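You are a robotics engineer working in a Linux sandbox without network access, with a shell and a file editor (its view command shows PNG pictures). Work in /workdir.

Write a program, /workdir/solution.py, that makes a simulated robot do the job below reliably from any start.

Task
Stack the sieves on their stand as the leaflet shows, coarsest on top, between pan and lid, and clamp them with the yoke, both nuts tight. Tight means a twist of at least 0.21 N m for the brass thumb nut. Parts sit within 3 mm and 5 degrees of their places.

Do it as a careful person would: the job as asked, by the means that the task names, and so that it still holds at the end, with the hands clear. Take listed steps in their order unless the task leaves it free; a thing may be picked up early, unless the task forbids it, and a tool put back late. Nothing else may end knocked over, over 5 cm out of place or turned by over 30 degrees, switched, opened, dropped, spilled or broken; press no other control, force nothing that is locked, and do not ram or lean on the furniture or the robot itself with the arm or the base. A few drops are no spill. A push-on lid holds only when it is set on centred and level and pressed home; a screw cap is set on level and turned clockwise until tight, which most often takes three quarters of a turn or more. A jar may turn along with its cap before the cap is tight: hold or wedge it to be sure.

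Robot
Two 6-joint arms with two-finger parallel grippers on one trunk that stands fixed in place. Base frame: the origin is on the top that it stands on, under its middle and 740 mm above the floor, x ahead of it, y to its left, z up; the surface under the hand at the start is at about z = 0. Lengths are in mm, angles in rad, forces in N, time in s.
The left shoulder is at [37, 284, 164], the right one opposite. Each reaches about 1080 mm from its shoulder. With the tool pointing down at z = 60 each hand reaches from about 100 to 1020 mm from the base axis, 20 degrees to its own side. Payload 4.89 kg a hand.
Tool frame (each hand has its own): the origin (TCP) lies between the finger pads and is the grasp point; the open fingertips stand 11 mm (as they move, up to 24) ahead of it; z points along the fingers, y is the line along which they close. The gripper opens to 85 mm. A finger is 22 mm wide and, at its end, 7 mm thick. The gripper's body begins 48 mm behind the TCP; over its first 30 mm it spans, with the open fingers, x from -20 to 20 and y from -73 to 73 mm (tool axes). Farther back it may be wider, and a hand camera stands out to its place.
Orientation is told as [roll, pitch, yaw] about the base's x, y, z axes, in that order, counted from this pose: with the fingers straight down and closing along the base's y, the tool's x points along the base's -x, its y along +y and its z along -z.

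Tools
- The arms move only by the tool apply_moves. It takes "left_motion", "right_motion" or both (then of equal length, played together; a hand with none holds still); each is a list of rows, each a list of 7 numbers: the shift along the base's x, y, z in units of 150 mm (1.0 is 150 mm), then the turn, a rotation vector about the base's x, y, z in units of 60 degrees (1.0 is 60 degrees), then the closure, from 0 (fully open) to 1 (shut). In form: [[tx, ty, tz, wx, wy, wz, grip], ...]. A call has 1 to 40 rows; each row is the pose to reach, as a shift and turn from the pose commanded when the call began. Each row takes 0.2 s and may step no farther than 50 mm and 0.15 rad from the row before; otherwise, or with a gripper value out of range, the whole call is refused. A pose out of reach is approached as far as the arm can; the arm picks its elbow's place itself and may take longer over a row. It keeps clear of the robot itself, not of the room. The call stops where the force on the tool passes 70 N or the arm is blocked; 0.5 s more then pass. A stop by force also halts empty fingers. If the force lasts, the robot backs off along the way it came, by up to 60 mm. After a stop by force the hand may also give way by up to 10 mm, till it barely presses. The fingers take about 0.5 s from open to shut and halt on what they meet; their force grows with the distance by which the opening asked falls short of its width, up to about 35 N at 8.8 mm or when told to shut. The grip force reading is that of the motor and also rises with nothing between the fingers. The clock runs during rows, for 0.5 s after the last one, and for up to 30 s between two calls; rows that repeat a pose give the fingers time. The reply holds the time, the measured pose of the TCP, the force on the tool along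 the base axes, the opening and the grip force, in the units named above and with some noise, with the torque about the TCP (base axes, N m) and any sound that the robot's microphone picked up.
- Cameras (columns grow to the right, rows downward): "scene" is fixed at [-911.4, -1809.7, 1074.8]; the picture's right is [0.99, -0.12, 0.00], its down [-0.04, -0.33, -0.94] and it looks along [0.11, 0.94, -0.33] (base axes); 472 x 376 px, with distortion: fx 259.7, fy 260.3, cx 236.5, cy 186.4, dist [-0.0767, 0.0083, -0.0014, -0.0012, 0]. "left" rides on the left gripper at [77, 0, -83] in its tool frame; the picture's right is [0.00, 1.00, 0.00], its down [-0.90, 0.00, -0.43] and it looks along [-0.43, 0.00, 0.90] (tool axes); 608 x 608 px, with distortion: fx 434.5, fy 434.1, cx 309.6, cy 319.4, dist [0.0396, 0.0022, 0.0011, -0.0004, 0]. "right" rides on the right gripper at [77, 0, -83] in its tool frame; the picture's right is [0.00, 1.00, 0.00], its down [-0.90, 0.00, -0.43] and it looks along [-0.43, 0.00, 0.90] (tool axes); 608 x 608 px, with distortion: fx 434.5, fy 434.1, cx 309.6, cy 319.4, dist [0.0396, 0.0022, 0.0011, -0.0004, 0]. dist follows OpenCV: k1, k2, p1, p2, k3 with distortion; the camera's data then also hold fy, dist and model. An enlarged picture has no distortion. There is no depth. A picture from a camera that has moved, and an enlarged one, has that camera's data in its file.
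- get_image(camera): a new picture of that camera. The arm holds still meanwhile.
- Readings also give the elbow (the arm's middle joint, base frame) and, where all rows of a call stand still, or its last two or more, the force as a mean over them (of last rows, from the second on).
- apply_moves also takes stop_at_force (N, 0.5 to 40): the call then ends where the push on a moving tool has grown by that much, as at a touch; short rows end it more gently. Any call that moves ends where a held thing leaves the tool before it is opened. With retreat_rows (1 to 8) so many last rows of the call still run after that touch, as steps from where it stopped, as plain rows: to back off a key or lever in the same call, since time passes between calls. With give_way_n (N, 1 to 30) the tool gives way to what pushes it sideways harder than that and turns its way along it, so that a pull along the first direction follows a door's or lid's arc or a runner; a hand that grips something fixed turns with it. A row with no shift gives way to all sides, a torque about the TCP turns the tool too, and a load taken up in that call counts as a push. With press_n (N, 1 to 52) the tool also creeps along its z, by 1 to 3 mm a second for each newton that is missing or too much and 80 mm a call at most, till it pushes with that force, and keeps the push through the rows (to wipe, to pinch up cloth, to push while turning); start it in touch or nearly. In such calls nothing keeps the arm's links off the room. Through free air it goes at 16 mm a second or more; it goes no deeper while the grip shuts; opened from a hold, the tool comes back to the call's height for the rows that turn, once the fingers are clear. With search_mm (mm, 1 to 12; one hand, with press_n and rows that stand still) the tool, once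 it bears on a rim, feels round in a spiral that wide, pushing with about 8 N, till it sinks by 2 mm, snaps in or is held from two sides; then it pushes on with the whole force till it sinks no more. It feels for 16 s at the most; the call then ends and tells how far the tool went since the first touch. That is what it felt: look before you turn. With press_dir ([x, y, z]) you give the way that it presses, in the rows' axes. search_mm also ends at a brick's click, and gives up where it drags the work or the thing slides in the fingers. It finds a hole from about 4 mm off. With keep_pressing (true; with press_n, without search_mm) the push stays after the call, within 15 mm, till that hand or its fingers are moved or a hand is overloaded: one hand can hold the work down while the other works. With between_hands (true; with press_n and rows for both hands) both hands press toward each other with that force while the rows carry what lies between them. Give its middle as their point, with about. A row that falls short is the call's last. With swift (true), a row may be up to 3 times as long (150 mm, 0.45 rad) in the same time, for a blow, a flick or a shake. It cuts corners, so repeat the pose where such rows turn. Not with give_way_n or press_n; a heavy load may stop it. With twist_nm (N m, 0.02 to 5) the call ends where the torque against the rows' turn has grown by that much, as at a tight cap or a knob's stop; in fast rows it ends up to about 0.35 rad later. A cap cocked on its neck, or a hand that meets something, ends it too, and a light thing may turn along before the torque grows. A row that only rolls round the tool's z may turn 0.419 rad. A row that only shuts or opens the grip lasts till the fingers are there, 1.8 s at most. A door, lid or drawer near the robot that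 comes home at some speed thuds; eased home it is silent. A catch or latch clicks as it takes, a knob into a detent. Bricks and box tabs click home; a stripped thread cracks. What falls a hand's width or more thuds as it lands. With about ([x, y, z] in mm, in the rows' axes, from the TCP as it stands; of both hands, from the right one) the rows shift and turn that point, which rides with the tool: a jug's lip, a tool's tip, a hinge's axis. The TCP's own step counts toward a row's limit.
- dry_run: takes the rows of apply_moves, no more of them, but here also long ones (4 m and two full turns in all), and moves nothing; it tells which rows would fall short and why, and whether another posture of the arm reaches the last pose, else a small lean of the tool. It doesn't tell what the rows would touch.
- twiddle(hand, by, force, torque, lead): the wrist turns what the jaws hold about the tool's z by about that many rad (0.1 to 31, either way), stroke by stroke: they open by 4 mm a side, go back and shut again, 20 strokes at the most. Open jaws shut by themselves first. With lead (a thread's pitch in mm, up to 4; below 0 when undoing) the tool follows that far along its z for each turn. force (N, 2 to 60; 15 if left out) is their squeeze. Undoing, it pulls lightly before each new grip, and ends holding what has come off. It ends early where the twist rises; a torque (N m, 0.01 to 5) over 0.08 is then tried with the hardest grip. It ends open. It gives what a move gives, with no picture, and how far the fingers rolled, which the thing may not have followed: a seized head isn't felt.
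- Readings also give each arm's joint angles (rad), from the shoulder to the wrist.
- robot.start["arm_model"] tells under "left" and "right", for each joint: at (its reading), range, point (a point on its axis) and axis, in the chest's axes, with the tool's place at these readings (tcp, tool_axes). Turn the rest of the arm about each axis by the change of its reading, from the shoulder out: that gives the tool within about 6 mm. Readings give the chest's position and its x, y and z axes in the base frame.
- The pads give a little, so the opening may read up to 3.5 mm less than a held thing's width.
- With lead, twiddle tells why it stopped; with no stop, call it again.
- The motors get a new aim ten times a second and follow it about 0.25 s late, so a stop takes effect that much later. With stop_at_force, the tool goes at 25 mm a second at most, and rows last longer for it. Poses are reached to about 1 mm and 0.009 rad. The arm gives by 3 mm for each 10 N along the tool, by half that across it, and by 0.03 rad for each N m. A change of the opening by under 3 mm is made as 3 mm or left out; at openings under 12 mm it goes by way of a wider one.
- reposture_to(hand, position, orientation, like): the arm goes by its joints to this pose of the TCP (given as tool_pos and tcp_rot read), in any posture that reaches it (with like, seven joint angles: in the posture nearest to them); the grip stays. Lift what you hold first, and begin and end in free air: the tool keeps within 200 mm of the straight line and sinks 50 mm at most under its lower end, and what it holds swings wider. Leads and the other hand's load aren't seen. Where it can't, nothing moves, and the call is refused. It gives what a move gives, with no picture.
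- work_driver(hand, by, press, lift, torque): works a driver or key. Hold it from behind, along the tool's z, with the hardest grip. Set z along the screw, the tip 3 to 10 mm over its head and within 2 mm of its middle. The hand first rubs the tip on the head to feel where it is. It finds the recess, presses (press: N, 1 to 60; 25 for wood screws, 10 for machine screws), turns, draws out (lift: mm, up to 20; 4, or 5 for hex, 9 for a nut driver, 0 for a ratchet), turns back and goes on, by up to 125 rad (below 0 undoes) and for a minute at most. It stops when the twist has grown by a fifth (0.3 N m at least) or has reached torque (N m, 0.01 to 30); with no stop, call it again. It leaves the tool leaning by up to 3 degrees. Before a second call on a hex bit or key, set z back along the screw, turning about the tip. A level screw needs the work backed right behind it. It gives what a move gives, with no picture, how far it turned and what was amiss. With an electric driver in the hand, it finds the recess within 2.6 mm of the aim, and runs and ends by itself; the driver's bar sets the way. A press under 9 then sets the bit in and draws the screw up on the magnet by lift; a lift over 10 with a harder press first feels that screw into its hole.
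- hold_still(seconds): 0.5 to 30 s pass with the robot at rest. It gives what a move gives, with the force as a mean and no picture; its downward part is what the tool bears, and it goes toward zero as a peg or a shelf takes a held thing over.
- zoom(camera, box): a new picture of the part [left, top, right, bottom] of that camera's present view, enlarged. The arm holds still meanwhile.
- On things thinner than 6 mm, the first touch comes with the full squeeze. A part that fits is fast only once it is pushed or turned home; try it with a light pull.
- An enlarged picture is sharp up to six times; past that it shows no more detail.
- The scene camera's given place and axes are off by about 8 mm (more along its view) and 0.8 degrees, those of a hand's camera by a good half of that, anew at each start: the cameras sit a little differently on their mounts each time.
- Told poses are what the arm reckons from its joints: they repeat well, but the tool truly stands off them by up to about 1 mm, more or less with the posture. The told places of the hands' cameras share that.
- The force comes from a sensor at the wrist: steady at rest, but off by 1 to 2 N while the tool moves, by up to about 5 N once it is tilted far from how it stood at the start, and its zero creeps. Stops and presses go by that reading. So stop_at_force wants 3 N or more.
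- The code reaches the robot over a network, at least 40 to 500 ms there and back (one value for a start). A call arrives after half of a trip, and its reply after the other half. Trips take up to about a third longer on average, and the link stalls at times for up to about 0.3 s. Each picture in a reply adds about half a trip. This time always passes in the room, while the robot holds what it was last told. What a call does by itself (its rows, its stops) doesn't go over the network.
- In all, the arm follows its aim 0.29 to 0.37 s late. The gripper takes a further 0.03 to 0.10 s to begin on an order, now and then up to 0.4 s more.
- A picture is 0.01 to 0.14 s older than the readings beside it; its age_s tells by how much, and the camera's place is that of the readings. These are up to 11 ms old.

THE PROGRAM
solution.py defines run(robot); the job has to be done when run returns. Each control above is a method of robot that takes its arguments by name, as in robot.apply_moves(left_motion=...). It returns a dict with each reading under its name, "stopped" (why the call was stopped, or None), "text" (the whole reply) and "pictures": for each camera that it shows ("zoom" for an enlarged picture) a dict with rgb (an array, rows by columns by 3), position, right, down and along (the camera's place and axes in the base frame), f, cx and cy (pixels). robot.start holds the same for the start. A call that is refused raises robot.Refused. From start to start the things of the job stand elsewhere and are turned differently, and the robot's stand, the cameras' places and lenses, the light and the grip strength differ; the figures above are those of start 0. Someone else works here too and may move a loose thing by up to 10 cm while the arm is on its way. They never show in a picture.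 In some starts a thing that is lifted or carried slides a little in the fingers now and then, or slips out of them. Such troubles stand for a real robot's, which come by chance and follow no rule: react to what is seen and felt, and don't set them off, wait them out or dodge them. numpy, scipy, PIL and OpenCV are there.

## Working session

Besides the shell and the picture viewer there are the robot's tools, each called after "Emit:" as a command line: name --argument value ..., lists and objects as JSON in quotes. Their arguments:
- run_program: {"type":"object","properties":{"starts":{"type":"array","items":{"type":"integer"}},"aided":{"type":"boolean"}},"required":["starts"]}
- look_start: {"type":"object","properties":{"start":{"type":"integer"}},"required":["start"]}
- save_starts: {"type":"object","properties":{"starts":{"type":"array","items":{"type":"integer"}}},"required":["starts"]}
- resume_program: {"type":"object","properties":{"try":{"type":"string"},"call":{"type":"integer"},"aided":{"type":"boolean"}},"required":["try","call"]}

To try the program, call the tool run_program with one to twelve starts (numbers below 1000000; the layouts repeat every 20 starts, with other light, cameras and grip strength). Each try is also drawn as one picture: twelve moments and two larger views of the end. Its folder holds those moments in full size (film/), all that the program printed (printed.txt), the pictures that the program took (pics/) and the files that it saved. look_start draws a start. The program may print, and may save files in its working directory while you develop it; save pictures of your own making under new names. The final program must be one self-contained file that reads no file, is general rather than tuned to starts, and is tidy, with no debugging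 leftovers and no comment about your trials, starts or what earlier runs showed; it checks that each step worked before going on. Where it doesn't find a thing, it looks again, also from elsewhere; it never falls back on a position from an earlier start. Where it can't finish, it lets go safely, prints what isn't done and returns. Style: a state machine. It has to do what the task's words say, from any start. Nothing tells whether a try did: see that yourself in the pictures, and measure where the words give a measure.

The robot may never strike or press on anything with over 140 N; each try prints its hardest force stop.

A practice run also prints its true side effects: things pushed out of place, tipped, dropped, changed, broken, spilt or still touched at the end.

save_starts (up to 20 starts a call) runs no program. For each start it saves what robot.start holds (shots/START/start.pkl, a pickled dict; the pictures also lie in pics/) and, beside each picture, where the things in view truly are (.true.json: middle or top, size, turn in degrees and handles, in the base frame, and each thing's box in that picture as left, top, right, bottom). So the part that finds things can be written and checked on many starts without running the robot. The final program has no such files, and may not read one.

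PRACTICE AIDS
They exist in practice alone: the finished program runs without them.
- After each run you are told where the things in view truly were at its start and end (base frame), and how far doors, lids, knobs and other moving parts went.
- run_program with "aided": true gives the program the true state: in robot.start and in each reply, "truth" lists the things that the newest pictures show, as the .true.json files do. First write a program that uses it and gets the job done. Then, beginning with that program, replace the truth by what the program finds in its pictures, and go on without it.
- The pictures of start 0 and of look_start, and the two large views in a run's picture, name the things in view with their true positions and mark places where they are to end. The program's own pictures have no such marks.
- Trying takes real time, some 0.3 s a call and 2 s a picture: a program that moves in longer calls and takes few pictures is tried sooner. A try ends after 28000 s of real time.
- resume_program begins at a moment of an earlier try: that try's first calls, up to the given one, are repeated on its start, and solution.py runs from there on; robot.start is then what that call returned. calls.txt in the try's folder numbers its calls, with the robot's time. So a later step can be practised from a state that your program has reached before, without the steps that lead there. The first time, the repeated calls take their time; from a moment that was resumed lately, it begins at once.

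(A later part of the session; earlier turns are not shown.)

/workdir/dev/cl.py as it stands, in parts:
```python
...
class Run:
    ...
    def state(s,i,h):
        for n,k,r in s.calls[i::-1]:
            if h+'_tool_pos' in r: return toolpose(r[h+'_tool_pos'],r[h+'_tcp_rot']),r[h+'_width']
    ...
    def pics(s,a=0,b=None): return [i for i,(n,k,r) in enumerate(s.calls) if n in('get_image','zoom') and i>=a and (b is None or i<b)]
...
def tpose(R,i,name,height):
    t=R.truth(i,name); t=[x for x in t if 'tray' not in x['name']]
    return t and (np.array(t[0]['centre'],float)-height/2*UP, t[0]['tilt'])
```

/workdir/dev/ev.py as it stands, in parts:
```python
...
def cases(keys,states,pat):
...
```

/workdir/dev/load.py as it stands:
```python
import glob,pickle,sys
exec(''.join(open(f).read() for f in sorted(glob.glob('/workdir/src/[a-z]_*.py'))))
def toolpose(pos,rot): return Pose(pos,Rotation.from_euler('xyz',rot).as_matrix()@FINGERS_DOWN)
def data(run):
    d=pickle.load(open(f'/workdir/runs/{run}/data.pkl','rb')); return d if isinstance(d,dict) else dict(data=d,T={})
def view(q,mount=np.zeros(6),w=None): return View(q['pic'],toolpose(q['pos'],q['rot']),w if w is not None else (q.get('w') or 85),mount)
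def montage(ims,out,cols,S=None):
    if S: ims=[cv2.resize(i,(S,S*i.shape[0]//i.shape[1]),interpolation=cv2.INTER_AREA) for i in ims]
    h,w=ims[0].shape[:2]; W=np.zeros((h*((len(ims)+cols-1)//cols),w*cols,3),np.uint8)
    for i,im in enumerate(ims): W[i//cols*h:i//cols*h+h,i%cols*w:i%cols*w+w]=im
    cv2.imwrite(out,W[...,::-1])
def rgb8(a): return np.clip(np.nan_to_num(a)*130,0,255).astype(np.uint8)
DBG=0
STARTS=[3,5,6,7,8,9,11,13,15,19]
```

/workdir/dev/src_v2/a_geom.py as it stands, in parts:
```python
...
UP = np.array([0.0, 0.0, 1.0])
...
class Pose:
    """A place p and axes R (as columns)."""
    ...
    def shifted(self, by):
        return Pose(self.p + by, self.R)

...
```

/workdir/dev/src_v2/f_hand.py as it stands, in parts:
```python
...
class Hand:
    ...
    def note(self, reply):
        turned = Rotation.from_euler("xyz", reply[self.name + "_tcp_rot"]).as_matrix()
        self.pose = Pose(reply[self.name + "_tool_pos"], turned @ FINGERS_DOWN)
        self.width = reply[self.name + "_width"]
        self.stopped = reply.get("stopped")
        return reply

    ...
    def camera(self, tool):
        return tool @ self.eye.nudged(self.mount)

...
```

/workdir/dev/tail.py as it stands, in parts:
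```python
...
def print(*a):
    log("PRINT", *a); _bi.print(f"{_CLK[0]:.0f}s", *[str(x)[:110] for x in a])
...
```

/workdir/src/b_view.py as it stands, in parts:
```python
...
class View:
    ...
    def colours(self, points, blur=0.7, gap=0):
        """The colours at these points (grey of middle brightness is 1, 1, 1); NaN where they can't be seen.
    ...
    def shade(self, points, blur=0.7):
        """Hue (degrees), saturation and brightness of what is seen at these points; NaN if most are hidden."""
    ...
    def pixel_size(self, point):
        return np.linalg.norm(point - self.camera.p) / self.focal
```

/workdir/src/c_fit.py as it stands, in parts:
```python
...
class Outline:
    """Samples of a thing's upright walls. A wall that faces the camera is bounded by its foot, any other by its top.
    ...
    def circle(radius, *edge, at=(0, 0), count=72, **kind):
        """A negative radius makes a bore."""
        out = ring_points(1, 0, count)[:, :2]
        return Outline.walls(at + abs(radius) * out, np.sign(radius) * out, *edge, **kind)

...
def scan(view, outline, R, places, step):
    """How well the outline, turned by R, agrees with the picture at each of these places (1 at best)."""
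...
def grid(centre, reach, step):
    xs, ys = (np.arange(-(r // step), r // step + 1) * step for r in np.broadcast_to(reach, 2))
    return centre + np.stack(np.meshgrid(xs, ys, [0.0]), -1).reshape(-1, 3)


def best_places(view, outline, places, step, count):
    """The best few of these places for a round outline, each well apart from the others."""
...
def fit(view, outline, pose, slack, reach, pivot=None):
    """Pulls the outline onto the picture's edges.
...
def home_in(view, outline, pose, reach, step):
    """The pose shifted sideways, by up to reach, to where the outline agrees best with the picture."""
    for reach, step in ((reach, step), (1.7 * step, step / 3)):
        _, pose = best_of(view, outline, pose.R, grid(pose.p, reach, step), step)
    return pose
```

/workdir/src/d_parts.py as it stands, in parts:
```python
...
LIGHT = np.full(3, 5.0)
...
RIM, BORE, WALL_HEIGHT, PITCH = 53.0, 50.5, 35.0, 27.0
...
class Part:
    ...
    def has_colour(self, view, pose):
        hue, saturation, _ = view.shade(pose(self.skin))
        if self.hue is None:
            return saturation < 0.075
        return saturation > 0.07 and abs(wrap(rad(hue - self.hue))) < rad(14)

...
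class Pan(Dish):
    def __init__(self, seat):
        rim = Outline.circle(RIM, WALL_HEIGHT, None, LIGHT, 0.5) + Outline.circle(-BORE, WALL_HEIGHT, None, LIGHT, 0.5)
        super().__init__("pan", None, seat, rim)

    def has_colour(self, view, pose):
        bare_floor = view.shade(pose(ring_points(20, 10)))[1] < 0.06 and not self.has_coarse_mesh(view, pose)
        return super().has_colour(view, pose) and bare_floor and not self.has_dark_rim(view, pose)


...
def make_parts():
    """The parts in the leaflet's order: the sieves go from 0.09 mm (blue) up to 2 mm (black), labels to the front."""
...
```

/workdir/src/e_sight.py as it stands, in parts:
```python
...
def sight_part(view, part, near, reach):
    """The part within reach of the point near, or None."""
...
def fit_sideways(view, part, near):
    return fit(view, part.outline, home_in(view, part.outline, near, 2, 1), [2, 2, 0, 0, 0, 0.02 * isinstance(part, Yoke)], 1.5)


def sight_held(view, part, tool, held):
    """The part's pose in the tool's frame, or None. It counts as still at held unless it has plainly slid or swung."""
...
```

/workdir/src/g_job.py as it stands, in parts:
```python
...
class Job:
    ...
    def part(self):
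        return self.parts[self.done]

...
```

```bash
cd /workdir && grep -n "black sieve\|apply_moves\|sight_held" runs/017_start111/log.txt | sed 's/stopped in row.*got//' | awk -F'#' '{split($2,a," "); if (a[1]>215 && a[1]<380) print}' | cut -c1-220
```

```text
147: 266.3 #218     .sight_part black sieve near [292. 316.  25.] [292.1 315.2  22.9] yaw 0.0 tilt 0.0
148: 266.3 #218 FIND black sieve [292.1 315.2  22.9] yaw 0.0 tilt 0.0 T [([302.0, 317.0, 22.0], -52.0, 0)] cpu 2.1
149: 266.3 #218 RECHECK black sieve  T [([302.0, 317.0, 22.0], -52.0, 0)] cpu 0.0
150: 270.0 #221     .sight_part black sieve near [292. 315.  23.] [293.3 315.7  19.7] yaw 0.0 tilt 0.0
152: 274.2 #224     .sight_part black sieve near [292. 315.  23.] [302.8 323.4  17.8] yaw 0.0 tilt 0.0
154: 281.1 #227     .sight_part black sieve near [292. 315.  23.] [301.9 313.7  19.1] yaw 0.0 tilt 0.0
156: 281.1 #227 READ_LABEL black sieve [301.9 313.7  19.1] yaw -143.0 tilt 0.0 T [([302.0, 317.0, 22.0], -52.0, 0)] cpu 2.7
157: 281.1 #228 CHOOSE_GRIP black sieve left cost 6.4 pick -144 lean 0 spare None T [([302.0, 317.0, 22.0], -52.0, 0)] cpu 0.3
158: 288.3 #231 APPROACH black sieve [301.9 313.7  19.1] yaw -143.0 tilt 0.0 T [([302.0, 317.0, 22.0], -52.0, 0)] cpu 0.4
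159: 288.3 #231 PRINT approach: the black sieve isn't where it was
160: 290.7 #232 RECOVER black sieve  T [([302.0, 317.0, 22.0], -52.0, 0)] cpu 0.0
161: 292.3 #236     .sight_part black sieve near [291. 314.  25.] [293.1 315.   21.8] yaw 0.0 tilt 0.0
162: 292.3 #236 FIND black sieve [293.1 315.   21.8] yaw 0.0 tilt 0.0 T [([302.0, 317.0, 22.0], -52.0, 0)] cpu 1.4
166: 298.4 #242 RECHECK black sieve  T [([302.0, 317.0, 22.0], -52.0, 0)] cpu 0.5
167: 301.7 #245     .sight_part black sieve near [293. 315.  22.] [296.2 317.9  13. ] yaw 0.0 tilt 0.0
169: 301.7 #245 READ_LABEL black sieve [296.2 317.9  13. ] yaw -143.0 tilt 0.0 T [([302.0, 317.0, 22.0], -52.0, 0)] cpu 0.5
170: 301.7 #246 CHOOSE_GRIP black sieve left cost 7.0 pick -12 lean 0 spare None T [([302.0, 317.0, 22.0], -52.0, 0)] cpu 0.4
171: 307.7 #249 APPROACH black sieve [296.2 317.9  13. ] yaw -143.0 tilt 0.0 T [([302.0, 317.0, 22.0], -52.0, 0)] cpu 0.5
172: 307.7 #249 PRINT approach: the black sieve isn't where it was
173: 310.4 #250 RECOVER black sieve  T [([302.0, 317.0, 22.0], -52.0, 0)] cpu 0.0
174: 315.7 #257     .sight_part black sieve near [299. 318.  25.] [301.6 319.7  13.7] yaw 0.0 tilt 4.6
175: 315.7 #257 FIND black sieve [301.6 319.7  13.7] yaw 0.0 tilt 4.6 T [([302.0, 317.0, 22.0], -52.0, 0)] cpu 2.6
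179: 322.0 #263 RECHECK black sieve  T [([302.0, 317.0, 22.0], -52.0, 0)] cpu 0.5
180: 325.3 #266     .sight_part black sieve near [302. 320.  14.] [296.9 317.9  11.8] yaw 0.0 tilt 0.0
182: 325.3 #266 READ_LABEL black sieve [296.9 317.9  11.8] yaw -143.0 tilt 0.0 T [([302.0, 317.0, 22.0], -52.0, 0)] cpu 0.7
183: 325.3 #267 CHOOSE_GRIP black sieve left cost 9.7 pick 120 lean 0 spare None T [([302.0, 317.0, 22.0], -52.0, 0)] cpu 0.4
184: 331.3 #270 APPROACH black sieve [302.1 316.3   9. ] yaw -143.0 tilt 0.0 T [([302.0, 317.0, 22.0], -52.0, 0)] cpu 0.6
185: 337.6 #275 GRIP black sieve held [ 0.3 -3.5 -0.4] [-0.3  0.4 -0.3] at [305.7 315.4   9. ] yaw -23.0 tilt 0.0 w 3.5 T [([304.0, 317.0, 22.0], -54.0, 0)] cpu 0.3
186: 345.7 #279     .sight_held [ 0.35  0.05 -0.01] [-0.  0. -0.]
188: 345.7 #279 CARRY black sieve held [ 0.6 -3.4 -0.4] [-0.3  0.4 -0.3] at [318.5 -30.8 253.6] yaw -64.3 tilt 0.3 w 3.5 T [([319.0, -28.0, 265.0], -95.0, 1)] cpu 0.5
189: 348.1 #281     .sight_held [ 0.88 -2.43  0.01] [ 0. -0.  0.]
190: 348.1 #281 AIM black sieve held [ 1.2 -5.9 -0.4] [-0.3  0.4 -0.3] at [318.1 -34.1 178.2] yaw -63.8 tilt 0.1 w 3.5 off [ 0.28  0.08 -0.  ] T [([318.0, -28.0, 190.0], -94.0, 1)] cpu 0.4
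191: 351.4 #283    apply_moves {'stop_at_force': 4}  [339.0, -71.6, 210.6] F [0.2, 0.7, -0.9] w 3.5 []
192: 354.5 #285    apply_moves {'stop_at_force': 4}  [340.0, -71.7, 211.5] F [0.1, 0.5, -0.6] w 3.5 []
193: 357.9 #287    apply_moves {'stop_at_force': 4}  [337.0, -71.4, 211.0] F [0.3, 0.8, -0.6] w 3.5 []
194: 364.3 #292    apply_moves {'stop_at_force': 4}  [338.3, -70.0, 211.1] F [0.1, 0.6, 0.0] w 3.5 []
195: 373.1 #299    apply_moves {'stop_at_force': 4}  [339.2, -72.8, 210.3] F [0.3, 1.0, -0.5] w 3.5 []
196: 376.3 #301    apply_moves {'stop_at_force': 4}  [341.0, -69.3, 211.5] F [0.4, 0.5, -0.7] w 3.5 []
197: 384.7 #308    apply_moves {'stop_at_force': 4}  [336.6, -69.9, 211.1] F [-0.1, 0.9, -0.8] w 3.5 []
198: 388.1 #310    apply_moves {'stop_at_force': 4}  [336.0, -73.7, 210.7] F [0.4, 0.5, -0.7] w 3.5 []
199: 393.5 #314    apply_moves {'stop_at_force': 4}  [340.6, -73.5, 210.4] F [0.3, 1.4, -0.9] w 3.5 []
200: 397.9 #317    apply_moves {'stop_at_force': 4}  [338.2, -71.8, 210.5] F [0.6, 0.3, -0.7] w 3.5 []
201: 397.9 #317 SEAT black sieve  T [([318.0, -26.0, 183.0], -95.0, 1)] cpu 0.1
202: 397.9 #317 PRINT seat: the black sieve doesn't go home
203: 409.3 #321    apply_moves {'stop_at_force': 5}  [343.9, 299.1, 49.7] F [-0.3, 0.8, 0.1] w 3.5 []
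204: 412.9 #323 RECOVER black sieve  T [([298.0, 320.0, 22.0], -53.0, 0)] cpu 0.0
205: 415.7 #327     .sight_part black sieve near [288. 317.  25.] [288.6 317.1  25.4] yaw 0.0 tilt 0.0
206: 415.7 #327 FIND black sieve [288.6 317.1  25.4] yaw 0.0 tilt 0.0 T [([298.0, 320.0, 22.0], -53.0, 0)] cpu 2.5
210: 422.9 #333 RECHECK black sieve  T [([298.0, 320.0, 22.0], -53.0, 0)] cpu 0.4
211: 426.3 #336     .sight_part black sieve near [289. 317.  25.] [287.2 318.   24.5] yaw 0.0 tilt 0.0
213: 430.8 #339     .sight_part black sieve near [289. 317.  25.] [299.3 327.9  22. ] yaw 0.0 tilt 0.0
215: 437.5 #342     .sight_part black sieve near [289. 317.  25.] [294.5 315.2  21. ] yaw 0.0 tilt 0.0
217: 437.5 #342 READ_LABEL black sieve [294.5 315.2  21. ] yaw -138.0 tilt 0.0 T [([298.0, 320.0, 22.0], -53.0, 0)] cpu 2.7
218: 437.5 #343 CHOOSE_GRIP black sieve left cost 10.6 pick -120 lean 0 spare None T [([298.0, 320.0, 22.0], -53.0, 0)] cpu 0.3
219: 443.6 #346 APPROACH black sieve [294.5 315.2  21. ] yaw -138.0 tilt 0.0 T [([298.0, 320.0, 22.0], -53.0, 0)] cpu 0.6
220: 443.6 #346 PRINT approach: the black sieve isn't where it was
221: 446.2 #347 RECOVER black sieve  T [([298.0, 320.0, 22.0], -53.0, 0)] cpu 0.0
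222: 447.6 #351     .sight_part black sieve near [288. 318.  21.] [292.2 319.1  14. ] yaw 0.0 tilt 0.0
223: 447.6 #351 FIND black sieve [292.2 319.1  14. ] yaw 0.0 tilt 0.0 T [([298.0, 320.0, 22.0], -53.0, 0)] cpu 1.4
227: 453.8 #357 RECHECK black sieve  T [([298.0, 320.0, 22.0], -53.0, 0)] cpu 0.6
228: 457.3 #360     .sight_part black sieve near [292. 319.  14.] [295.1 320.7  12.6] yaw 0.0 tilt 0.0
230: 457.3 #360 READ_LABEL black sieve [295.1 320.7  12.6] yaw -143.0 tilt 0.0 T [([298.0, 320.0, 22.0], -53.0, 0)] cpu 0.7
231: 457.3 #361 CHOOSE_GRIP black sieve left cost 10.0 pick 120 lean 0 spare None T [([298.0, 320.0, 22.0], -53.0, 0)] cpu 0.4
232: 464.6 #364 APPROACH black sieve [298.7 320.4   8.3] yaw -143.0 tilt 0.0 T [([298.0, 320.0, 22.0], -53.0, 0)] cpu 0.4
233: 469.8 #368 GRIP black sieve held [-1.1  1.5 -0.4] [ 0.4  0.  -0.5] at [300.8 319.1   8.3] yaw -23.0 tilt 0.0 w 3.8 T [([301.0, 322.0, 22.0], -56.0, 0)] cpu 0.3
234: 477.8 #372     .sight_held [ 1.24 -1.12 -0.  ] [0. 0. 0.]
236: 477.8 #372 CARRY black sieve held [ 0.1  0.4 -0.4] [ 0.4  0.  -0.5] at [318.4 -29.5 253.4] yaw -63.9 tilt 0.5 w 3.8 T [([320.0, -30.0, 266.0], -97.0, 1)] cpu 0.6
237: 480.1 #374     .sight_held [ 3.45 -0.6   0.  ] [-0. -0.  0.]
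238: 480.1 #374 AIM black sieve held [ 2.3  0.9 -0.4] [ 0.4  0.  -0.5] at [321.3 -30.1 177.7] yaw -64.4 tilt 0.2 w 3.8 off [ 0.23  0.27 -0.  ] T [([320.0, -31.0, 190.0], -97.0, 1)] cpu 0.4
239: 484.1 #376    apply_moves {'stop_at_force': 4}  [337.8, -77.7, 203.1] F [0.7, 0.1, 0.5] w 3.8 []
```

```bash
cd /workdir && cat dev/t24.py; cat dev/ev.py; cat dev/t21.py
```

```text
exec(open('/workdir/dev/ev.py').read().split("if __name__")[0])
# in-hand: redo baseline, then real and made-up slides
rng=np.random.default_rng(1); E={}; base=None
for R,i,n,part,tp,t in cases(sys.argv[1].split(','),['grip','carry','aim'],sys.argv[2:]):
    if R.calls[i][0]=='zoom': continue
    v=R.nview(i); tool=R.state(i,n['hand'])[0]
    if n['state']=='grip':
        g=next((R.note(j)['gripped'] for j in range(i+1,i+3) if R.notes[j]['gripped']),None)
        if not g: base=None; continue
        src=Pose(n['pose'].p,(tool@g).R); p,sh=fit_sideways(v,part,src); base=tool.inverse()@p
        if abs(src.p[2]-tp[2])>2 or t['tilt']>1: base=None
        if sh<.5*part.agreement and base: print(R.name,i,'grip share',sh)
        continue
    if not base: continue
    h=sight_held(v,part,tool,base); e=h and (tool@h).p-tp
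    ok=h is not None and np.abs(e).max()<2.6 and np.degrees(abs((tool@h).tilt))-t['tilt']<2
    E.setdefault(part.name,[]).append([ok,0,0])
    if not ok: print(R.name,i,part.name,'real',h and np.round(e,1),h and np.round(h.p-base.p,1)); continue
    d=np.array([0 if isinstance(part,Dish) else rng.uniform(-5,5),0,rng.uniform(3,7)])
    h2=sight_held(v,part,tool,Pose(h.p-d,h.R))
    E[part.name][-1][1:]=[h2 is not None and np.linalg.norm(h2.p-h.p)<1.5, h2 is None]
for k,e in E.items(): print(k,len(e),np.sum(e,0))
# usage: ev.py partkey states runs...   replays perception on logged pictures against the truth
exec(open('/workdir/dev/cl.py').read())
import os
def runs(pat): return [os.path.basename(p) for q in pat for p in sorted(glob.glob(f'/workdir/runs/{q}*')) if os.path.exists(p+'/calls.pkl')]
def cases(keys,states,pat):
    for r in runs(pat):
        R=Run(r)
        if not R.notes: continue
        parts=make_parts()
        for i in R.pics():
            n=R.notes[i]
            if not n or n['state'] not in states or n['done']>9: continue
            part=parts[n['done']]
            if not any(k in part.name for k in keys): continue
            n=R.note(i); T=[t for t in R.truth(i,'nut' if 'nut' in part.name else part.name) if 'tray' not in t['name']]
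            if not T: continue
            ref=(R.state(i,n['hand'])[0].p if n['state'] in('carry','aim','grip','approach') or not n['pose'] else n['pose'].p)
            t=min(T,key=lambda t:np.linalg.norm(t['centre']-ref))
            yield R,i,n,part,np.array(t['centre'],float)-part.height/2*UP,t
if __name__=='__main__':
  keys=sys.argv[1].split(','); states=sys.argv[2].split(','); rng=np.random.default_rng(0); E={}
  for R,i,n,part,tp,t in cases(keys,states,sys.argv[3:]):
    v=R.nview(i); tool=R.state(i,n['hand'])[0]; st=n['state']; yaw=rad(t['yaw']+90) if 'yoke' in part.name else 0
    if t['tilt']>25: continue
    if st in('carry','aim'):
        if R.calls[i][0]=='zoom' or not n['gripped']: continue
        h=sight_held(v,part,tool,n['gripped']); p=h and tool@h
    elif st=='approach':
        if apart(n['pose'].p,tp)>8: continue
        p,sh=measure(v,part,home_in(v,part.outline,n['pose'],8,2))
        if sh<.8*part.agreement: p=None
    else:
        if R.calls[i][0]!='zoom' or not v.within(tp+np.array([[x,y,part.height] for x in(-1,1) for y in(-1,1)])*[.6*min(part.radius,53),.6*min(part.radius,53),1]).all(): continue
        p=sight_part(v,part,tp+rng.uniform(-5,5,3)*[1,1,.8],14)
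    e=p and np.r_[p(part.height/2*UP)-t['centre'],np.degrees(p.tilt)-t['tilt']]
    bad=p is None or np.abs(e[:2]).max()>3 or abs(e[2])>2.5 or abs(e[3])>3
    E.setdefault((part.name,st),[]).append(None if bad else e)
    if bad: print(R.name,i,st,part.name,None if p is None else np.round(e,1),'tilt',t['tilt'])
  for k,e in E.items():
    g=np.array([x for x in e if x is not None]).reshape(-1,4); print(k,len(g),'/',len(e),np.round(g.mean(0),1),np.round(g.std(0),1))
exec(open('/workdir/dev/cl.py').read())
ims=[]
for a in sys.argv[1:]:
    r,i=a.split(':'); i=int(i); R=Run(r); n=R.note(i); v=R.nview(i); part=make_parts()[n['done']]; tool=R.state(i,n['hand'])[0]
    im=rgb8(v.image); im[v.clear==0]//=2
    if n['state'] in('carry','aim'):
        ex=tool@n['gripped']; h=sight_held(v,part,tool,n['gripped']); still,sh=fit_sideways(v,part,ex)
        print(a,'still',round(sh,2),np.round((still.p-ex.p)@tool.R,1),'res',h and np.round(h.p-n['gripped'].p,1))
        ps=[(ex,(0,255,0)),(h and tool@h,(255,0,255))]
    else:
        tp,_=tpose(R,i,part.name,part.height); p=sight_part(v,part,tp,12); ps=[(Pose(tp),(0,255,0)),(p,(255,0,255))]
        print(a,p and np.round(p.p-tp,1),p and fit_sideways(v,part,p)[1])
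    for p,c in ps:
        if p:
            pts,ok=part.outline.edge(p.inverse()(v.camera.p))
            for u in v.project(p(pts[ok])): cv2.circle(im,tuple(np.round(u).astype(int).tolist()),1,c,-1)
    ims.append(im)
montage(ims,'/workdir/pics/m.png',3,608)
```

```bash
cd /workdir && export OMP_NUM_THREADS=1 && python3 dev/t21.py 017_start110:82 017_start110:86 017_start110:88 017_start111:217 017_start111:220 017_start111:230 && ls runs | tr '\n' ' '
```

```text
017_start110:82 None None
017_start110:86 still 0.32 [ 2.7 -2.2 -0. ] res [ 2.7 -2.2 -0. ]
017_start110:88 still 0.35 [ 2.8 -1.9 -0. ] res [ 2.8 -1.9 -0. ]
017_start111:217 [-1.3  0.5  1.3] 0.8402777777777778
017_start111:220 [-1.2  0.8  0.9] 0.8461538461538461
017_start111:230 [-1.   0.6 -0.4] 0.7692307692307693
002_start4 003_start0 004_start0 005_start0 006_start0 007_start0 008_start0 009_start0 010_start0 011_start0 012_start0 013_start11 013_start13 013_start15 013_start19 013_start3 013_start5 013_start6 013_start7 013_start8 013_start9 014_start21 014_start22 015_start22 016_start100 016_start101 016_start102 016_start104 016_start105 016_start109 017_start103 017_start106 017_start107 017_start108 017_start110 017_start111 017_start112 017_start113 017_start114 017_start115 017_start116 017_start117 
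```

View /workdir/pics/m.png

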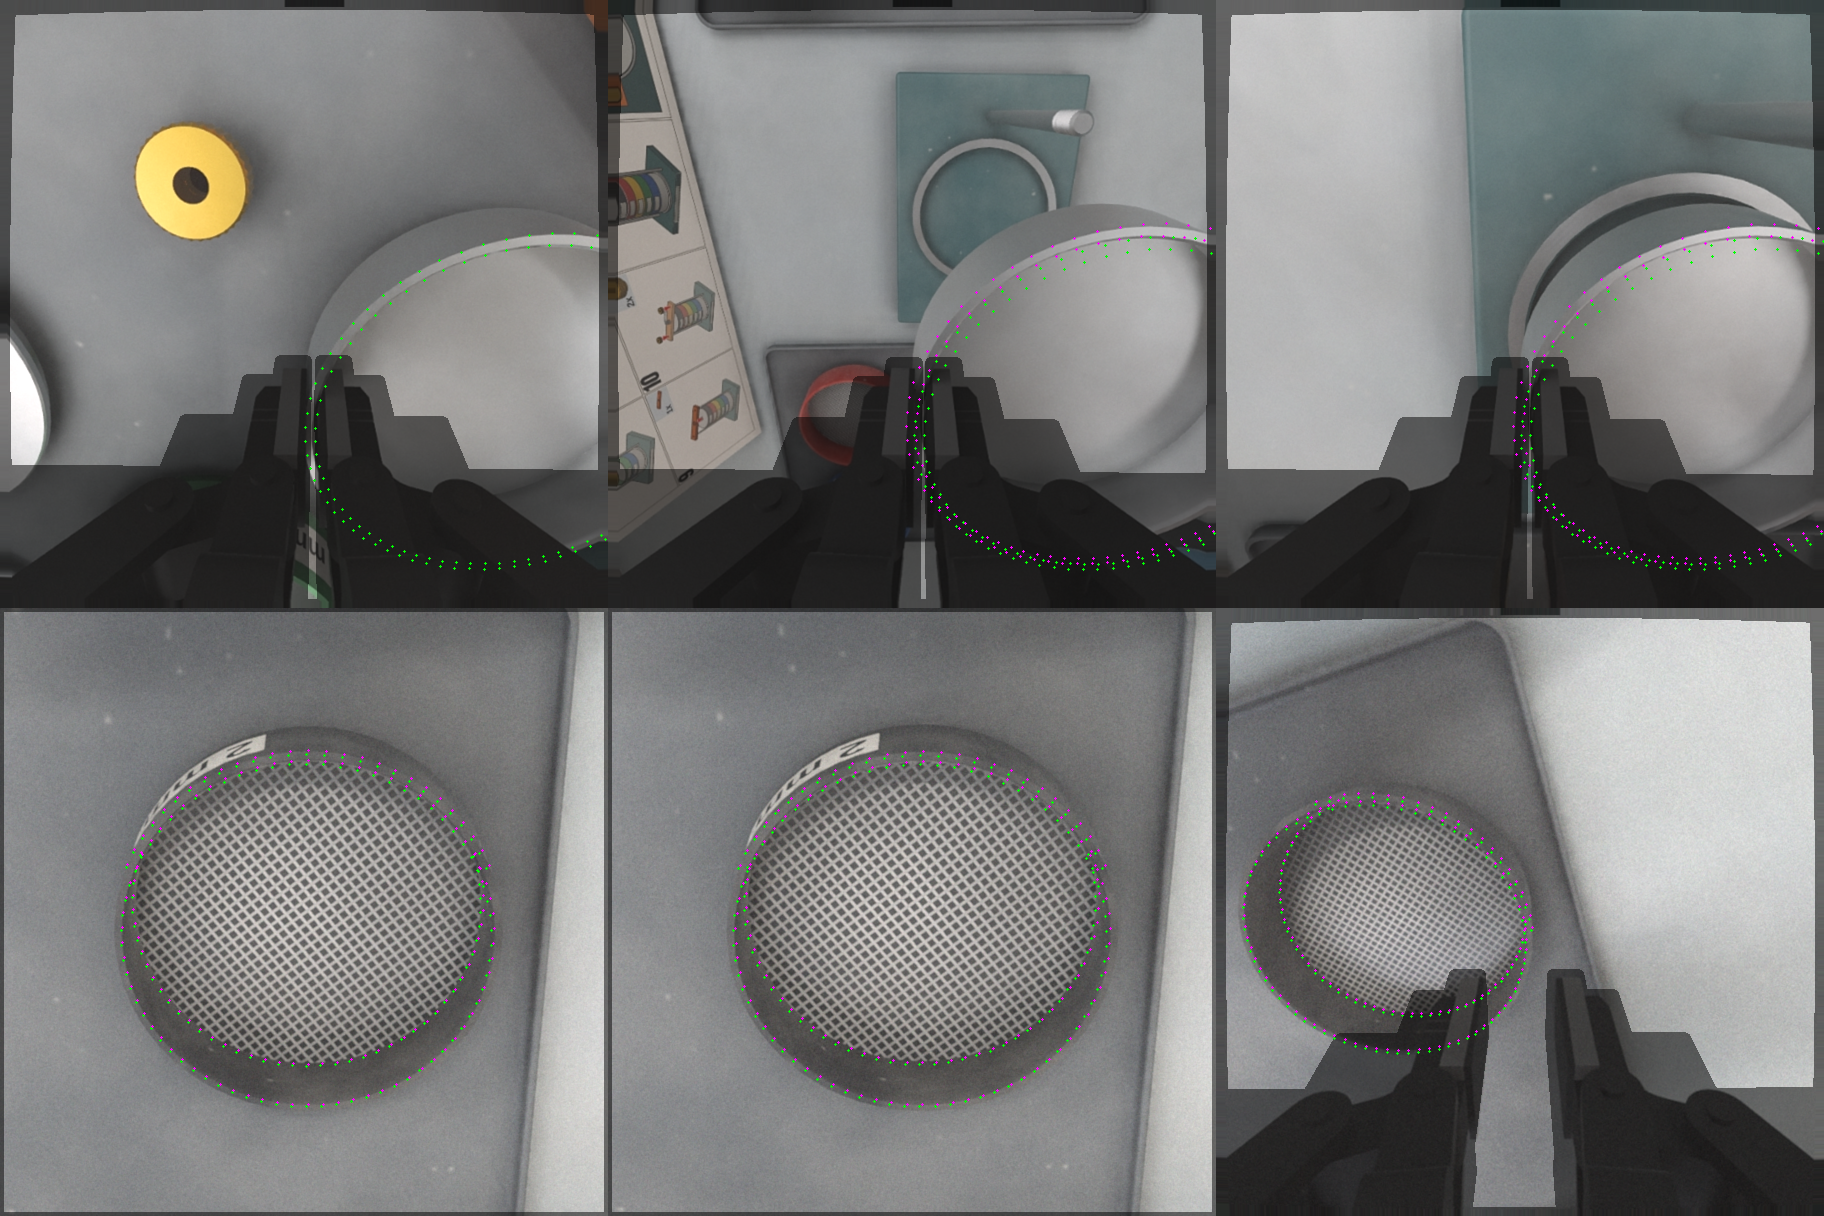

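```bash
cd /workdir && export OMP_NUM_THREADS=1 && sed -n 140,147p runs/017_start111/log.txt | cut -c1-200; grep TAKE_STOCK runs/017_start111/log.txt | cut -c1-420; cat > dev/t30.py <<'E'
exec(open('/workdir/dev/cl.py').read())
R=Run('017_start111'); 
print([(i,R.calls[i][0],R.notes[i]['state']) for i in R.pics(205,220)])
i=[i for i in R.pics(205,218) if R.calls[i][0]=='get_image'][-1]
v=R.nview(i); part=make_parts()[5]; tp,_=tpose(R,i,'black',35); print(tp, v.pixel_size(tp))
for z in (4,25):
  for place in best_places(v,part.mark,grid(tp*[1,1,0]+z*UP,40,4),4,8):
    pose=home_in(v,part.outline,Pose(place),12,2.5)
    floor = pose(grid([0, 0, 10], 18, 3.3))
    ripple = np.abs(v.colours(floor).sum(1) / v.colours(floor, max(2, round(2 / v.pixel_size(pose.p)))).sum(1) - 1)
    print(z,np.round(place-tp),np.round(pose.p-tp),part.has_colour(v,pose),np.round(v.shade(pose(part.skin)),3),(ripple>.05).mean())
R=Run('017_start110')
for i in (86,88):
    n=R.note(i); v=R.nview(i); part=make_parts()[0]; tool=R.state(i,n['hand'])[0]; held=n['gripped']
    pads, expected = tool @ Pose([0, 0, 16]), tool @ held
    for dz in np.arange(0,12,1.5):
        p,sh=fit(v,part.outline,expected.shifted(dz*tool.R[:,2]),[1.5,.5,3,0,0,0],2,pads)
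        print(i,dz,round(scan(v,part.outline,expected.R,(expected.p+dz*tool.R[:,2])[None],1.8)[0],2),np.round((p.p-expected.p)@tool.R,1),round(sh,2))
E
python3 dev/t30.py
```

```text
 253.3 #207     .sight_held [ 0.21 -0.44  0.  ] [ 0. -0.  0.]
 253.3 #207 AIM red sieve held [ 2.1 -0.3 -0.6] [ 0.3 -0.2 -0.1] at [318.9 -31.5 151. ] yaw -160.4 tilt 0.3 w 3.5 off [ 0.36  0.11 -0.  ] T [([320.0, -33.0, 169.0], -93.0, 0)] cpu 0.2
 257.4 #209    apply_moves {'stop_at_force': 4} stopped in row 11 (left hand): the force on the tool changed by as much as was asked; the commanded pose now lies on the row's line, as far along as the
 260.3 #211 SEAT red sieve  T [([319.0, -33.0, 149.0], -92.0, 0)] cpu 0.0
 263.0 #214     .sight_part red sieve near [318. -31. 131.] [318.4 -31.1 130.9] yaw 0.0 tilt 0.0
 263.0 #214     .sight_label [318.4 -31.1 130.9] yaw 178.0 tilt 0.0
 263.0 #214 INSPECT red sieve drift [ 0.42  0.16 -0.  ] T [([319.0, -33.0, 149.0], -92.0, 0)] cpu 0.3
 266.3 #218     .sight_part black sieve near [292. 316.  25.] [292.1 315.2  22.9] yaw 0.0 tilt 0.0
  31.4 #44 TAKE_STOCK pan [('pan', None), ('blue sieve', [441.0, 317.0, 4.0]), ('green sieve', None), ('yellow sieve', [301.0, 182.0, 2.0]), ('red sieve', [440.0, 181.0, 4.0]), ('black sieve', [301.0, 318.0, 7.0]), ('lid', None), ('yoke', None), ('first nut', None), ('second nut', None)] T [([327.0, -247.0, 22.0], -90.0, 0)] cpu 7.5
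  69.8 #71 TAKE_STOCK pan [('pan', [328.0, -249.0, 5.0]), ('blue sieve', [441.0, 317.0, 4.0]), ('green sieve', [462.0, -249.0, 4.0]), ('yellow sieve', [301.0, 182.0, 2.0]), ('red sieve', [440.0, 181.0, 4.0]), ('black sieve', [301.0, 318.0, 7.0]), ('lid', [462.0, -386.0, 3.0]), ('yoke', [235.0, -317.0, 11.0]), ('first nut', [346.0, -377.0, 4.0]), ('second nut', [327.0, -419.0, 4.0])] T [([327.0, -247.0, 22.0], -90.0, 
[(206, 'get_image', 'aim'), (213, 'zoom', 'inspect'), (216, 'get_image', 'find'), (217, 'zoom', 'find')]
[302.  317.    4.5] 0.9167969584915785
4 [ 4.  0. -0.] [ 8. -1. -0.] False [15.398  0.018  0.76 ] 0.03305785123966942
4 [ 4. 24. -0.] [ 8. 17. -0.] False [1.5956e+01 4.0000e-03 8.0300e-01] 0.024793388429752067
4 [-28.  20.  -0.] [-26.  23.  -0.] False [2.077e+01 1.700e-02 7.670e-01] 0.024793388429752067
4 [28. 20. -0.] [19. 18. -0.] False [1.21703e+02 1.00000e-03 8.63000e-01] 0.024793388429752067
4 [ -8. -24.  -0.] [  4. -12.  -0.] False [-4.0848e+01  5.0000e-03  7.8100e-01] 0.008264462809917356
4 [ 16. -28.  -0.] [  4. -16.  -0.] False [9.638e+00 8.000e-03 8.070e-01] 0.01652892561983471
4 [28. -4. -0.] [15. -1. -0.] False [-4.5428e+01  7.0000e-03  8.1400e-01] 0.03305785123966942
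4 [-36.  -4.  -0.] [-42.   4.  -0.] False [-8.9697e+01  9.0000e-03  7.1100e-01] 0.12396694214876033
25 [-4.  0. 20.] [-11.  -2.  20.] True [-5.4523e+01  4.0000e-03  7.0800e-01] 0.04132231404958678
25 [ 0. 24. 20.] [ 1. 13. 20.] False [-1.771  0.02   0.801] 0.008264462809917356
25 [-28.  16.  20.] [-40.  19.  20.] False [-1.55238e+02  4.00000e-03  7.21000e-01] 0.0743801652892562
25 [24. 16. 20.] [11. 14. 20.] False [2.8401e+01 6.0000e-03 8.4900e-01] 0.008264462809917356
25 [-24. -32.  20.] [-28. -27.  20.] False [-2.1787e+01  1.6000e-02  8.0500e-01] 0.12396694214876033
25 [  4. -24.  20.] [ -5. -10.  20.] False [-1.41364e+02  1.50000e-02  7.85000e-01] 0.01652892561983471
25 [-32.  -8.  20.] [-22.  -0.  20.] False [4.2208e+01 8.0000e-03 6.6900e-01] 0.024793388429752067
25 [-36.  40.  20.] [-29.  28.  20.] False [-9.155  0.013  0.764] 0.01652892561983471
86 0.0 0.07 [-1.1 -0.3  4.3] 0.23
86 1.5 0.07 [-1.2 -0.2  4.7] 0.23
86 3.0 0.1 [1.7 0.3 1.2] 0.21
86 4.5 0.09 [ 0.3 -0.2  8. ] 0.44
86 6.0 0.22 [ 0.2 -0.1  8.3] 0.42
86 7.5 0.27 [ 0.2 -0.   8.5] 0.42
86 9.0 0.31 [ 0.1 -0.   8.7] 0.44
86 10.5 0.33 [0.  0.1 9. ] 0.42
88 0.0 0.08 [-0.5 -0.3  2.9] 0.28
88 1.5 0.07 [1.8 0.2 0.3] 0.16
88 3.0 0.08 [ 0.9 -0.   6.6] 0.44
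88 4.5 0.16 [0.5 0.1 7.4] 0.44
88 6.0 0.29 [0.4 0.1 7.7] 0.42
88 7.5 0.27 [0.3 0.2 8. ] 0.44
88 9.0 0.31 [0.3 0.3 8.3] 0.42
88 10.5 0.29 [0.2 0.4 8.6] 0.42
```

```bash
cd /workdir && export OMP_NUM_THREADS=1 && cat > dev/t31.py <<'E'
exec(open('/workdir/dev/ev.py').read().split("if __name__")[0])
E={}
for R,i,n,part,tp,t in cases(['pan','sieve'],['carry','aim'],['016','017']):
    if R.calls[i][0]=='zoom' or not n['gripped']: continue
    v=R.nview(i); tool=R.state(i,n['hand'])[0]; ex=tool@n['gripped']
    still,sh=fit_sideways(v,part,ex); d=(still.p-ex.p)@tool.R
    slid=abs(ex.p[2]-tp[2])>2.5 or t['tilt']>2
    if slid: print(R.name,i,part.name,'dz',round(ex.p[2]-tp[2],1),'tilt',t['tilt'],np.round(d,1),round(sh,2))
    else: E.setdefault(part.name,[]).append([np.linalg.norm(d),sh])
for k,e in E.items():
    e=np.array(e); print(k,len(e),np.round(np.sort(e[:,0])[[len(e)//2,-4,-3,-2,-1]],1),np.round(np.sort(e[:,1])[[0,1,2,len(e)//2]],2))
E
python3 dev/t31.py
```

```text
016_start101 359 black sieve dz 0.4 tilt 3 [-2.1  0.2  0. ] 0.21
016_start101 361 black sieve dz 0.6 tilt 3 [-2.7 -0.1  0. ] 0.19
016_start101 476 black sieve dz -4.3 tilt 2 [-2.3  1.7  0. ] 0.32
016_start101 478 black sieve dz -3.8 tilt 2 [-2.1  1.5  0. ] 0.3
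016_start105 113 pan dz 4.1 tilt 0 [ 0.4  0.1 -0. ] 0.39
016_start105 115 pan dz 4.9 tilt 1 [ 0.2  0.1 -0. ] 0.37
016_start109 115 blue sieve dz 4.2 tilt 1 [ 0.3 -1.5 -0. ] 0.49
016_start109 117 blue sieve dz 4.2 tilt 1 [ 0.3 -1.7  0. ] 0.49
016_start109 237 red sieve dz 3.1 tilt 0 [-1.  -1.6 -0. ] 0.51
016_start109 284 black sieve dz 4.9 tilt 1 [-2.1  2.7  0. ] 0.24
017_start103 267 black sieve dz 3.5 tilt 1 [ 3.8  1.4 -0. ] 0.51
017_start103 269 black sieve dz 3.6 tilt 1 [ 3.4  1.4 -0. ] 0.46
017_start110 86 pan dz 7.1 tilt 1 [ 2.7 -2.2 -0. ] 0.32
017_start110 88 pan dz 7.2 tilt 1 [ 2.8 -1.9 -0. ] 0.35
017_start110 307 black sieve dz 14.5 tilt 4 [-0.2 -1.3 -0. ] 0.19
017_start110 337 black sieve dz 5.8 tilt 1 [-0.2 -4.2 -0. ] 0.44
017_start110 339 black sieve dz 5.9 tilt 1 [ 0.2 -2.2 -0. ] 0.39
017_start111 278 black sieve dz 6.1 tilt 1 [ 0.3  0.  -0. ] 0.37
017_start111 280 black sieve dz 5.7 tilt 1 [ 0.9 -2.4  0. ] 0.3
017_start111 371 black sieve dz 4.9 tilt 1 [ 1.2 -1.1 -0. ] 0.32
017_start111 373 black sieve dz 5.2 tilt 1 [ 3.4 -0.6  0. ] 0.46
017_start113 105 pan dz 5.3 tilt 1 [ 1.9 -2.2 -0. ] 0.39
017_start113 107 pan dz 4.7 tilt 0 [ 1.6 -2.1 -0. ] 0.42
017_start113 289 green sieve dz 3.0 tilt 0 [ 0.5  0.4 -0. ] 0.41
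017_start113 291 green sieve dz 3.5 tilt 0 [ 1.  0. -0.] 0.4
017_start113 384 black sieve dz 2.5 tilt 1 [-1.3 -1.9  0. ] 0.46
017_start114 85 pan dz 6.0 tilt 0 [ 2.3  2.1 -0. ] 0.32
017_start114 87 pan dz 5.9 tilt 0 [ 2.4  2.9 -0. ] 0.28
017_start115 214 yellow sieve dz 6.2 tilt 0 [ 1. -1. -0.] 0.37
017_start115 216 yellow sieve dz 5.8 tilt 0 [ 0.9 -1.  -0. ] 0.37
017_start116 159 green sieve dz 3.4 tilt 0 [ 1.   0.5 -0. ] 0.46
017_start116 188 yellow sieve dz 4.2 tilt 1 [ 0.7 -1.  -0. ] 0.49
017_start116 190 yellow sieve dz 5.1 tilt 1 [ 0.8 -1.1 -0. ] 0.51
pan 38 [0.9 1.4 1.9 2.2 2.6] [0.28 0.3  0.32 0.39]
blue sieve 38 [0.6 1.1 1.1 1.1 1.2] [0.6  0.6  0.63 0.79]
green sieve 33 [0.4 0.7 0.9 0.9 1. ] [0.44 0.48 0.5  0.69]
yellow sieve 32 [0.4 0.7 0.8 1.5 1.5] [0.68 0.69 0.73 0.82]
red sieve 35 [0.4 0.9 1.  1.1 2. ] [0.53 0.69 0.69 0.79]
black sieve 35 [0.8 2.4 2.5 2.8 3.7] [0.23 0.23 0.23 0.46]
```

```bash
cd /workdir && export OMP_NUM_THREADS=1 && cp -r src dev/src_v3 && cat > dev/t32.py <<'E'
exec(open('/workdir/dev/ev.py').read().split("if __name__")[0])
# in-hand variants: error of the estimate against the truth (z) and the physical pinch (y)
C=[]
for R,i,n,part,tp,t in cases(sys.argv[1].split(','),['carry','aim'],['016','017']):
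    if R.calls[i][0]=='zoom' or not n['gripped']: continue
    C.append((R.name,i,R.nview(i),R.state(i,n['hand'])[0],n['gripped'],part,tp))
def test(name,mod,verbose=False):
    E=[]
    for r,i,v,tool,g,part,tp in C:
        mod(part); h=sight_held(v,part,tool,g); e=np.full(3,9.) if h is None else (tool@h).p-tp
        E.append([np.hypot(*e[:2]),abs(e[2])])
        if verbose and (E[-1][0]>2.5 or E[-1][1]>2.6): print('  ',r,i,np.round(e,1),h and np.round(h.p-g.p,1))
    E=np.array(E); print(name,len(E),'lat mean %.2f >2.5: %d | z mean %.2f >2.6: %d'%(E[:,0].mean(),(E[:,0]>2.5).sum(),E[:,1].mean(),(E[:,1]>2.6).sum()))
for c in (3.5,2.0,1.3,0.01):
    test(f'creep {c}',lambda p:setattr(p,'creep',c))
if sys.argv[1]=='pan':
  rim=make_parts()[0].outline
  for z in (5,8):
    for c in (2.0,1.3,.01):
        def mod(p): p.creep=c; p.outline=rim+Outline.circle(RIM,np.nan,z,LIGHT,1.0)
        test(f'foot {z} creep {c}',mod)
E
python3 dev/t32.py pan; python3 dev/t32.py blue,red,green,yellow; python3 dev/t32.py black
```

```text
creep 3.5 46 lat mean 1.50 >2.5: 4 | z mean 1.29 >2.6: 7
creep 2.0 46 lat mean 1.33 >2.5: 2 | z mean 1.12 >2.6: 6
creep 1.3 46 lat mean 1.40 >2.5: 4 | z mean 1.43 >2.6: 8
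creep 0.01 46 lat mean 1.73 >2.5: 6 | z mean 2.40 >2.6: 15
foot 5 creep 2.0 46 lat mean 1.53 >2.5: 3 | z mean 1.61 >2.6: 11
foot 5 creep 1.3 46 lat mean 1.90 >2.5: 5 | z mean 1.97 >2.6: 13
foot 5 creep 0.01 46 lat mean 3.55 >2.5: 18 | z mean 4.09 >2.6: 26
foot 8 creep 2.0 46 lat mean 1.25 >2.5: 0 | z mean 0.96 >2.6: 6
foot 8 creep 1.3 46 lat mean 1.23 >2.5: 0 | z mean 0.96 >2.6: 6
foot 8 creep 0.01 46 lat mean 1.19 >2.5: 0 | z mean 1.06 >2.6: 6
creep 3.5 148 lat mean 1.20 >2.5: 2 | z mean 0.47 >2.6: 0
creep 2.0 148 lat mean 1.20 >2.5: 2 | z mean 0.47 >2.6: 0
creep 1.3 148 lat mean 1.20 >2.5: 1 | z mean 0.46 >2.6: 0
creep 0.01 148 lat mean 1.19 >2.5: 1 | z mean 0.68 >2.6: 0
creep 3.5 50 lat mean 1.98 >2.5: 12 | z mean 1.34 >2.6: 8
creep 2.0 50 lat mean 2.24 >2.5: 12 | z mean 1.55 >2.6: 9
creep 1.3 50 lat mean 2.39 >2.5: 17 | z mean 1.76 >2.6: 9
creep 0.01 50 lat mean 2.43 >2.5: 17 | z mean 1.77 >2.6: 9
```

```bash
cd /workdir && export OMP_NUM_THREADS=1 && python3 - <<'E'
import re
s=open('dev/ev.py').read()
s=s.replace("        p=sight_part(v,part,tp+rng.uniform(-5,5,3)*[1,1,.8],14)","        near=tp+rng.uniform(-5,5,3)*[1,1,.8]\n        if os.environ.get('DZ'): near=near+rng.uniform(-8,22)*(v.camera.p-near)/(v.camera.p-near)[2]\n        p=sight_part(v,part,near,14)")
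open('dev/ev.py','w').write(s)
E
time python3 dev/ev.py pan,black,lid find,approach,inspect,read_label 017 | tail -22; DZ=1 python3 dev/ev.py pan,black,lid,blue find 017 | tail -4
sed -i 's/rim = Outline.circle(RIM, WALL_HEIGHT, None, LIGHT, 0.5) + Outline.circle(-BORE, WALL_HEIGHT, None, LIGHT, 0.5)/rim = Outline.circle(RIM, WALL_HEIGHT, None, LIGHT, 0.5) + Outline.circle(-BORE, WALL_HEIGHT, None, LIGHT, 0.5)\n        rim += Outline.circle(RIM, np.nan, 8.0, LIGHT, 1.0)/' src/d_parts.py
echo; python3 dev/ev.py pan find,approach,inspect 017 | tail -8
```

```text
017_start111 230 approach black sieve [-1.   5.5 10.5  3. ] tilt 0
017_start111 248 approach black sieve [ 1.1  0.4 10.8 10.7] tilt 0
017_start111 269 approach black sieve [ 0.1 -0.7  4.5  0. ] tilt 0
017_start111 345 approach black sieve [-4.5  5.4 10.8  4.9] tilt 0
017_start111 363 approach black sieve [0.7 0.4 3.8 0. ] tilt 0
('pan', 'find') 18 / 18 [0.6 0.3 0.  0. ] [0.7 0.9 0.3 0. ]
('pan', 'approach') 17 / 17 [ 0.4 -0.1 -0.5  0. ] [0.7 0.8 0.3 0. ]
('pan', 'inspect') 12 / 12 [ 0.7 -0.2  0.3 -0.3] [0.8 0.7 0.3 0.7]
('black sieve', 'find') 18 / 18 [-0.9  0.3  0.9  0. ] [0.7 0.8 0.4 0. ]
('black sieve', 'read_label') 23 / 23 [-0.9  0.4  0.8  0. ] [0.6 0.7 0.3 0. ]
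('black sieve', 'approach') 13 / 18 [-0.7  0.1 -0.2  0. ] [0.9 0.8 0.3 0. ]
('black sieve', 'inspect') 13 / 13 [-0.8  0.2  0.2  0. ] [1.1 0.8 0.3 0. ]
('lid', 'find') 14 / 14 [ 0.1 -0.2  0.1  0. ] [0.7 0.8 0.8 0. ]
('lid', 'approach') 14 / 14 [ 0.1 -0.4 -0.5  0. ] [0.6 0.8 0.2 0. ]
('lid', 'inspect') 13 / 13 [ 0.3 -0.3 -0.7  0. ] [0.6 0.7 0.5 0. ]
('pan', 'find') 5 / 18 [ 0.7  0.1 -0.   0. ] [0.8 0.7 0.2 0. ]
('blue sieve', 'find') 8 / 14 [-0.1  0.5 -0.7  0. ] [1.1 0.9 0.3 0. ]
('black sieve', 'find') 11 / 18 [-1.2  0.3  1.   0. ] [0.5 0.9 0.5 0. ]
('lid', 'find') 12 / 14 [ 0.3 -0.1  0.2  0. ] [0.6 0.8 0.7 0. ]

('pan', 'find') 18 / 18 [ 0.6  0.3 -0.   0. ] [0.7 0.9 0.2 0. ]
('pan', 'approach') 17 / 17 [ 0.4  0.  -0.5  0. ] [0.7 0.8 0.3 0. ]
('pan', 'inspect') 12 / 12 [ 0.7 -0.2  0.2 -0.3] [0.8 0.7 0.3 0.7]
real	0m43.503s
user	0m42.957s
sys	0m1.310s
```

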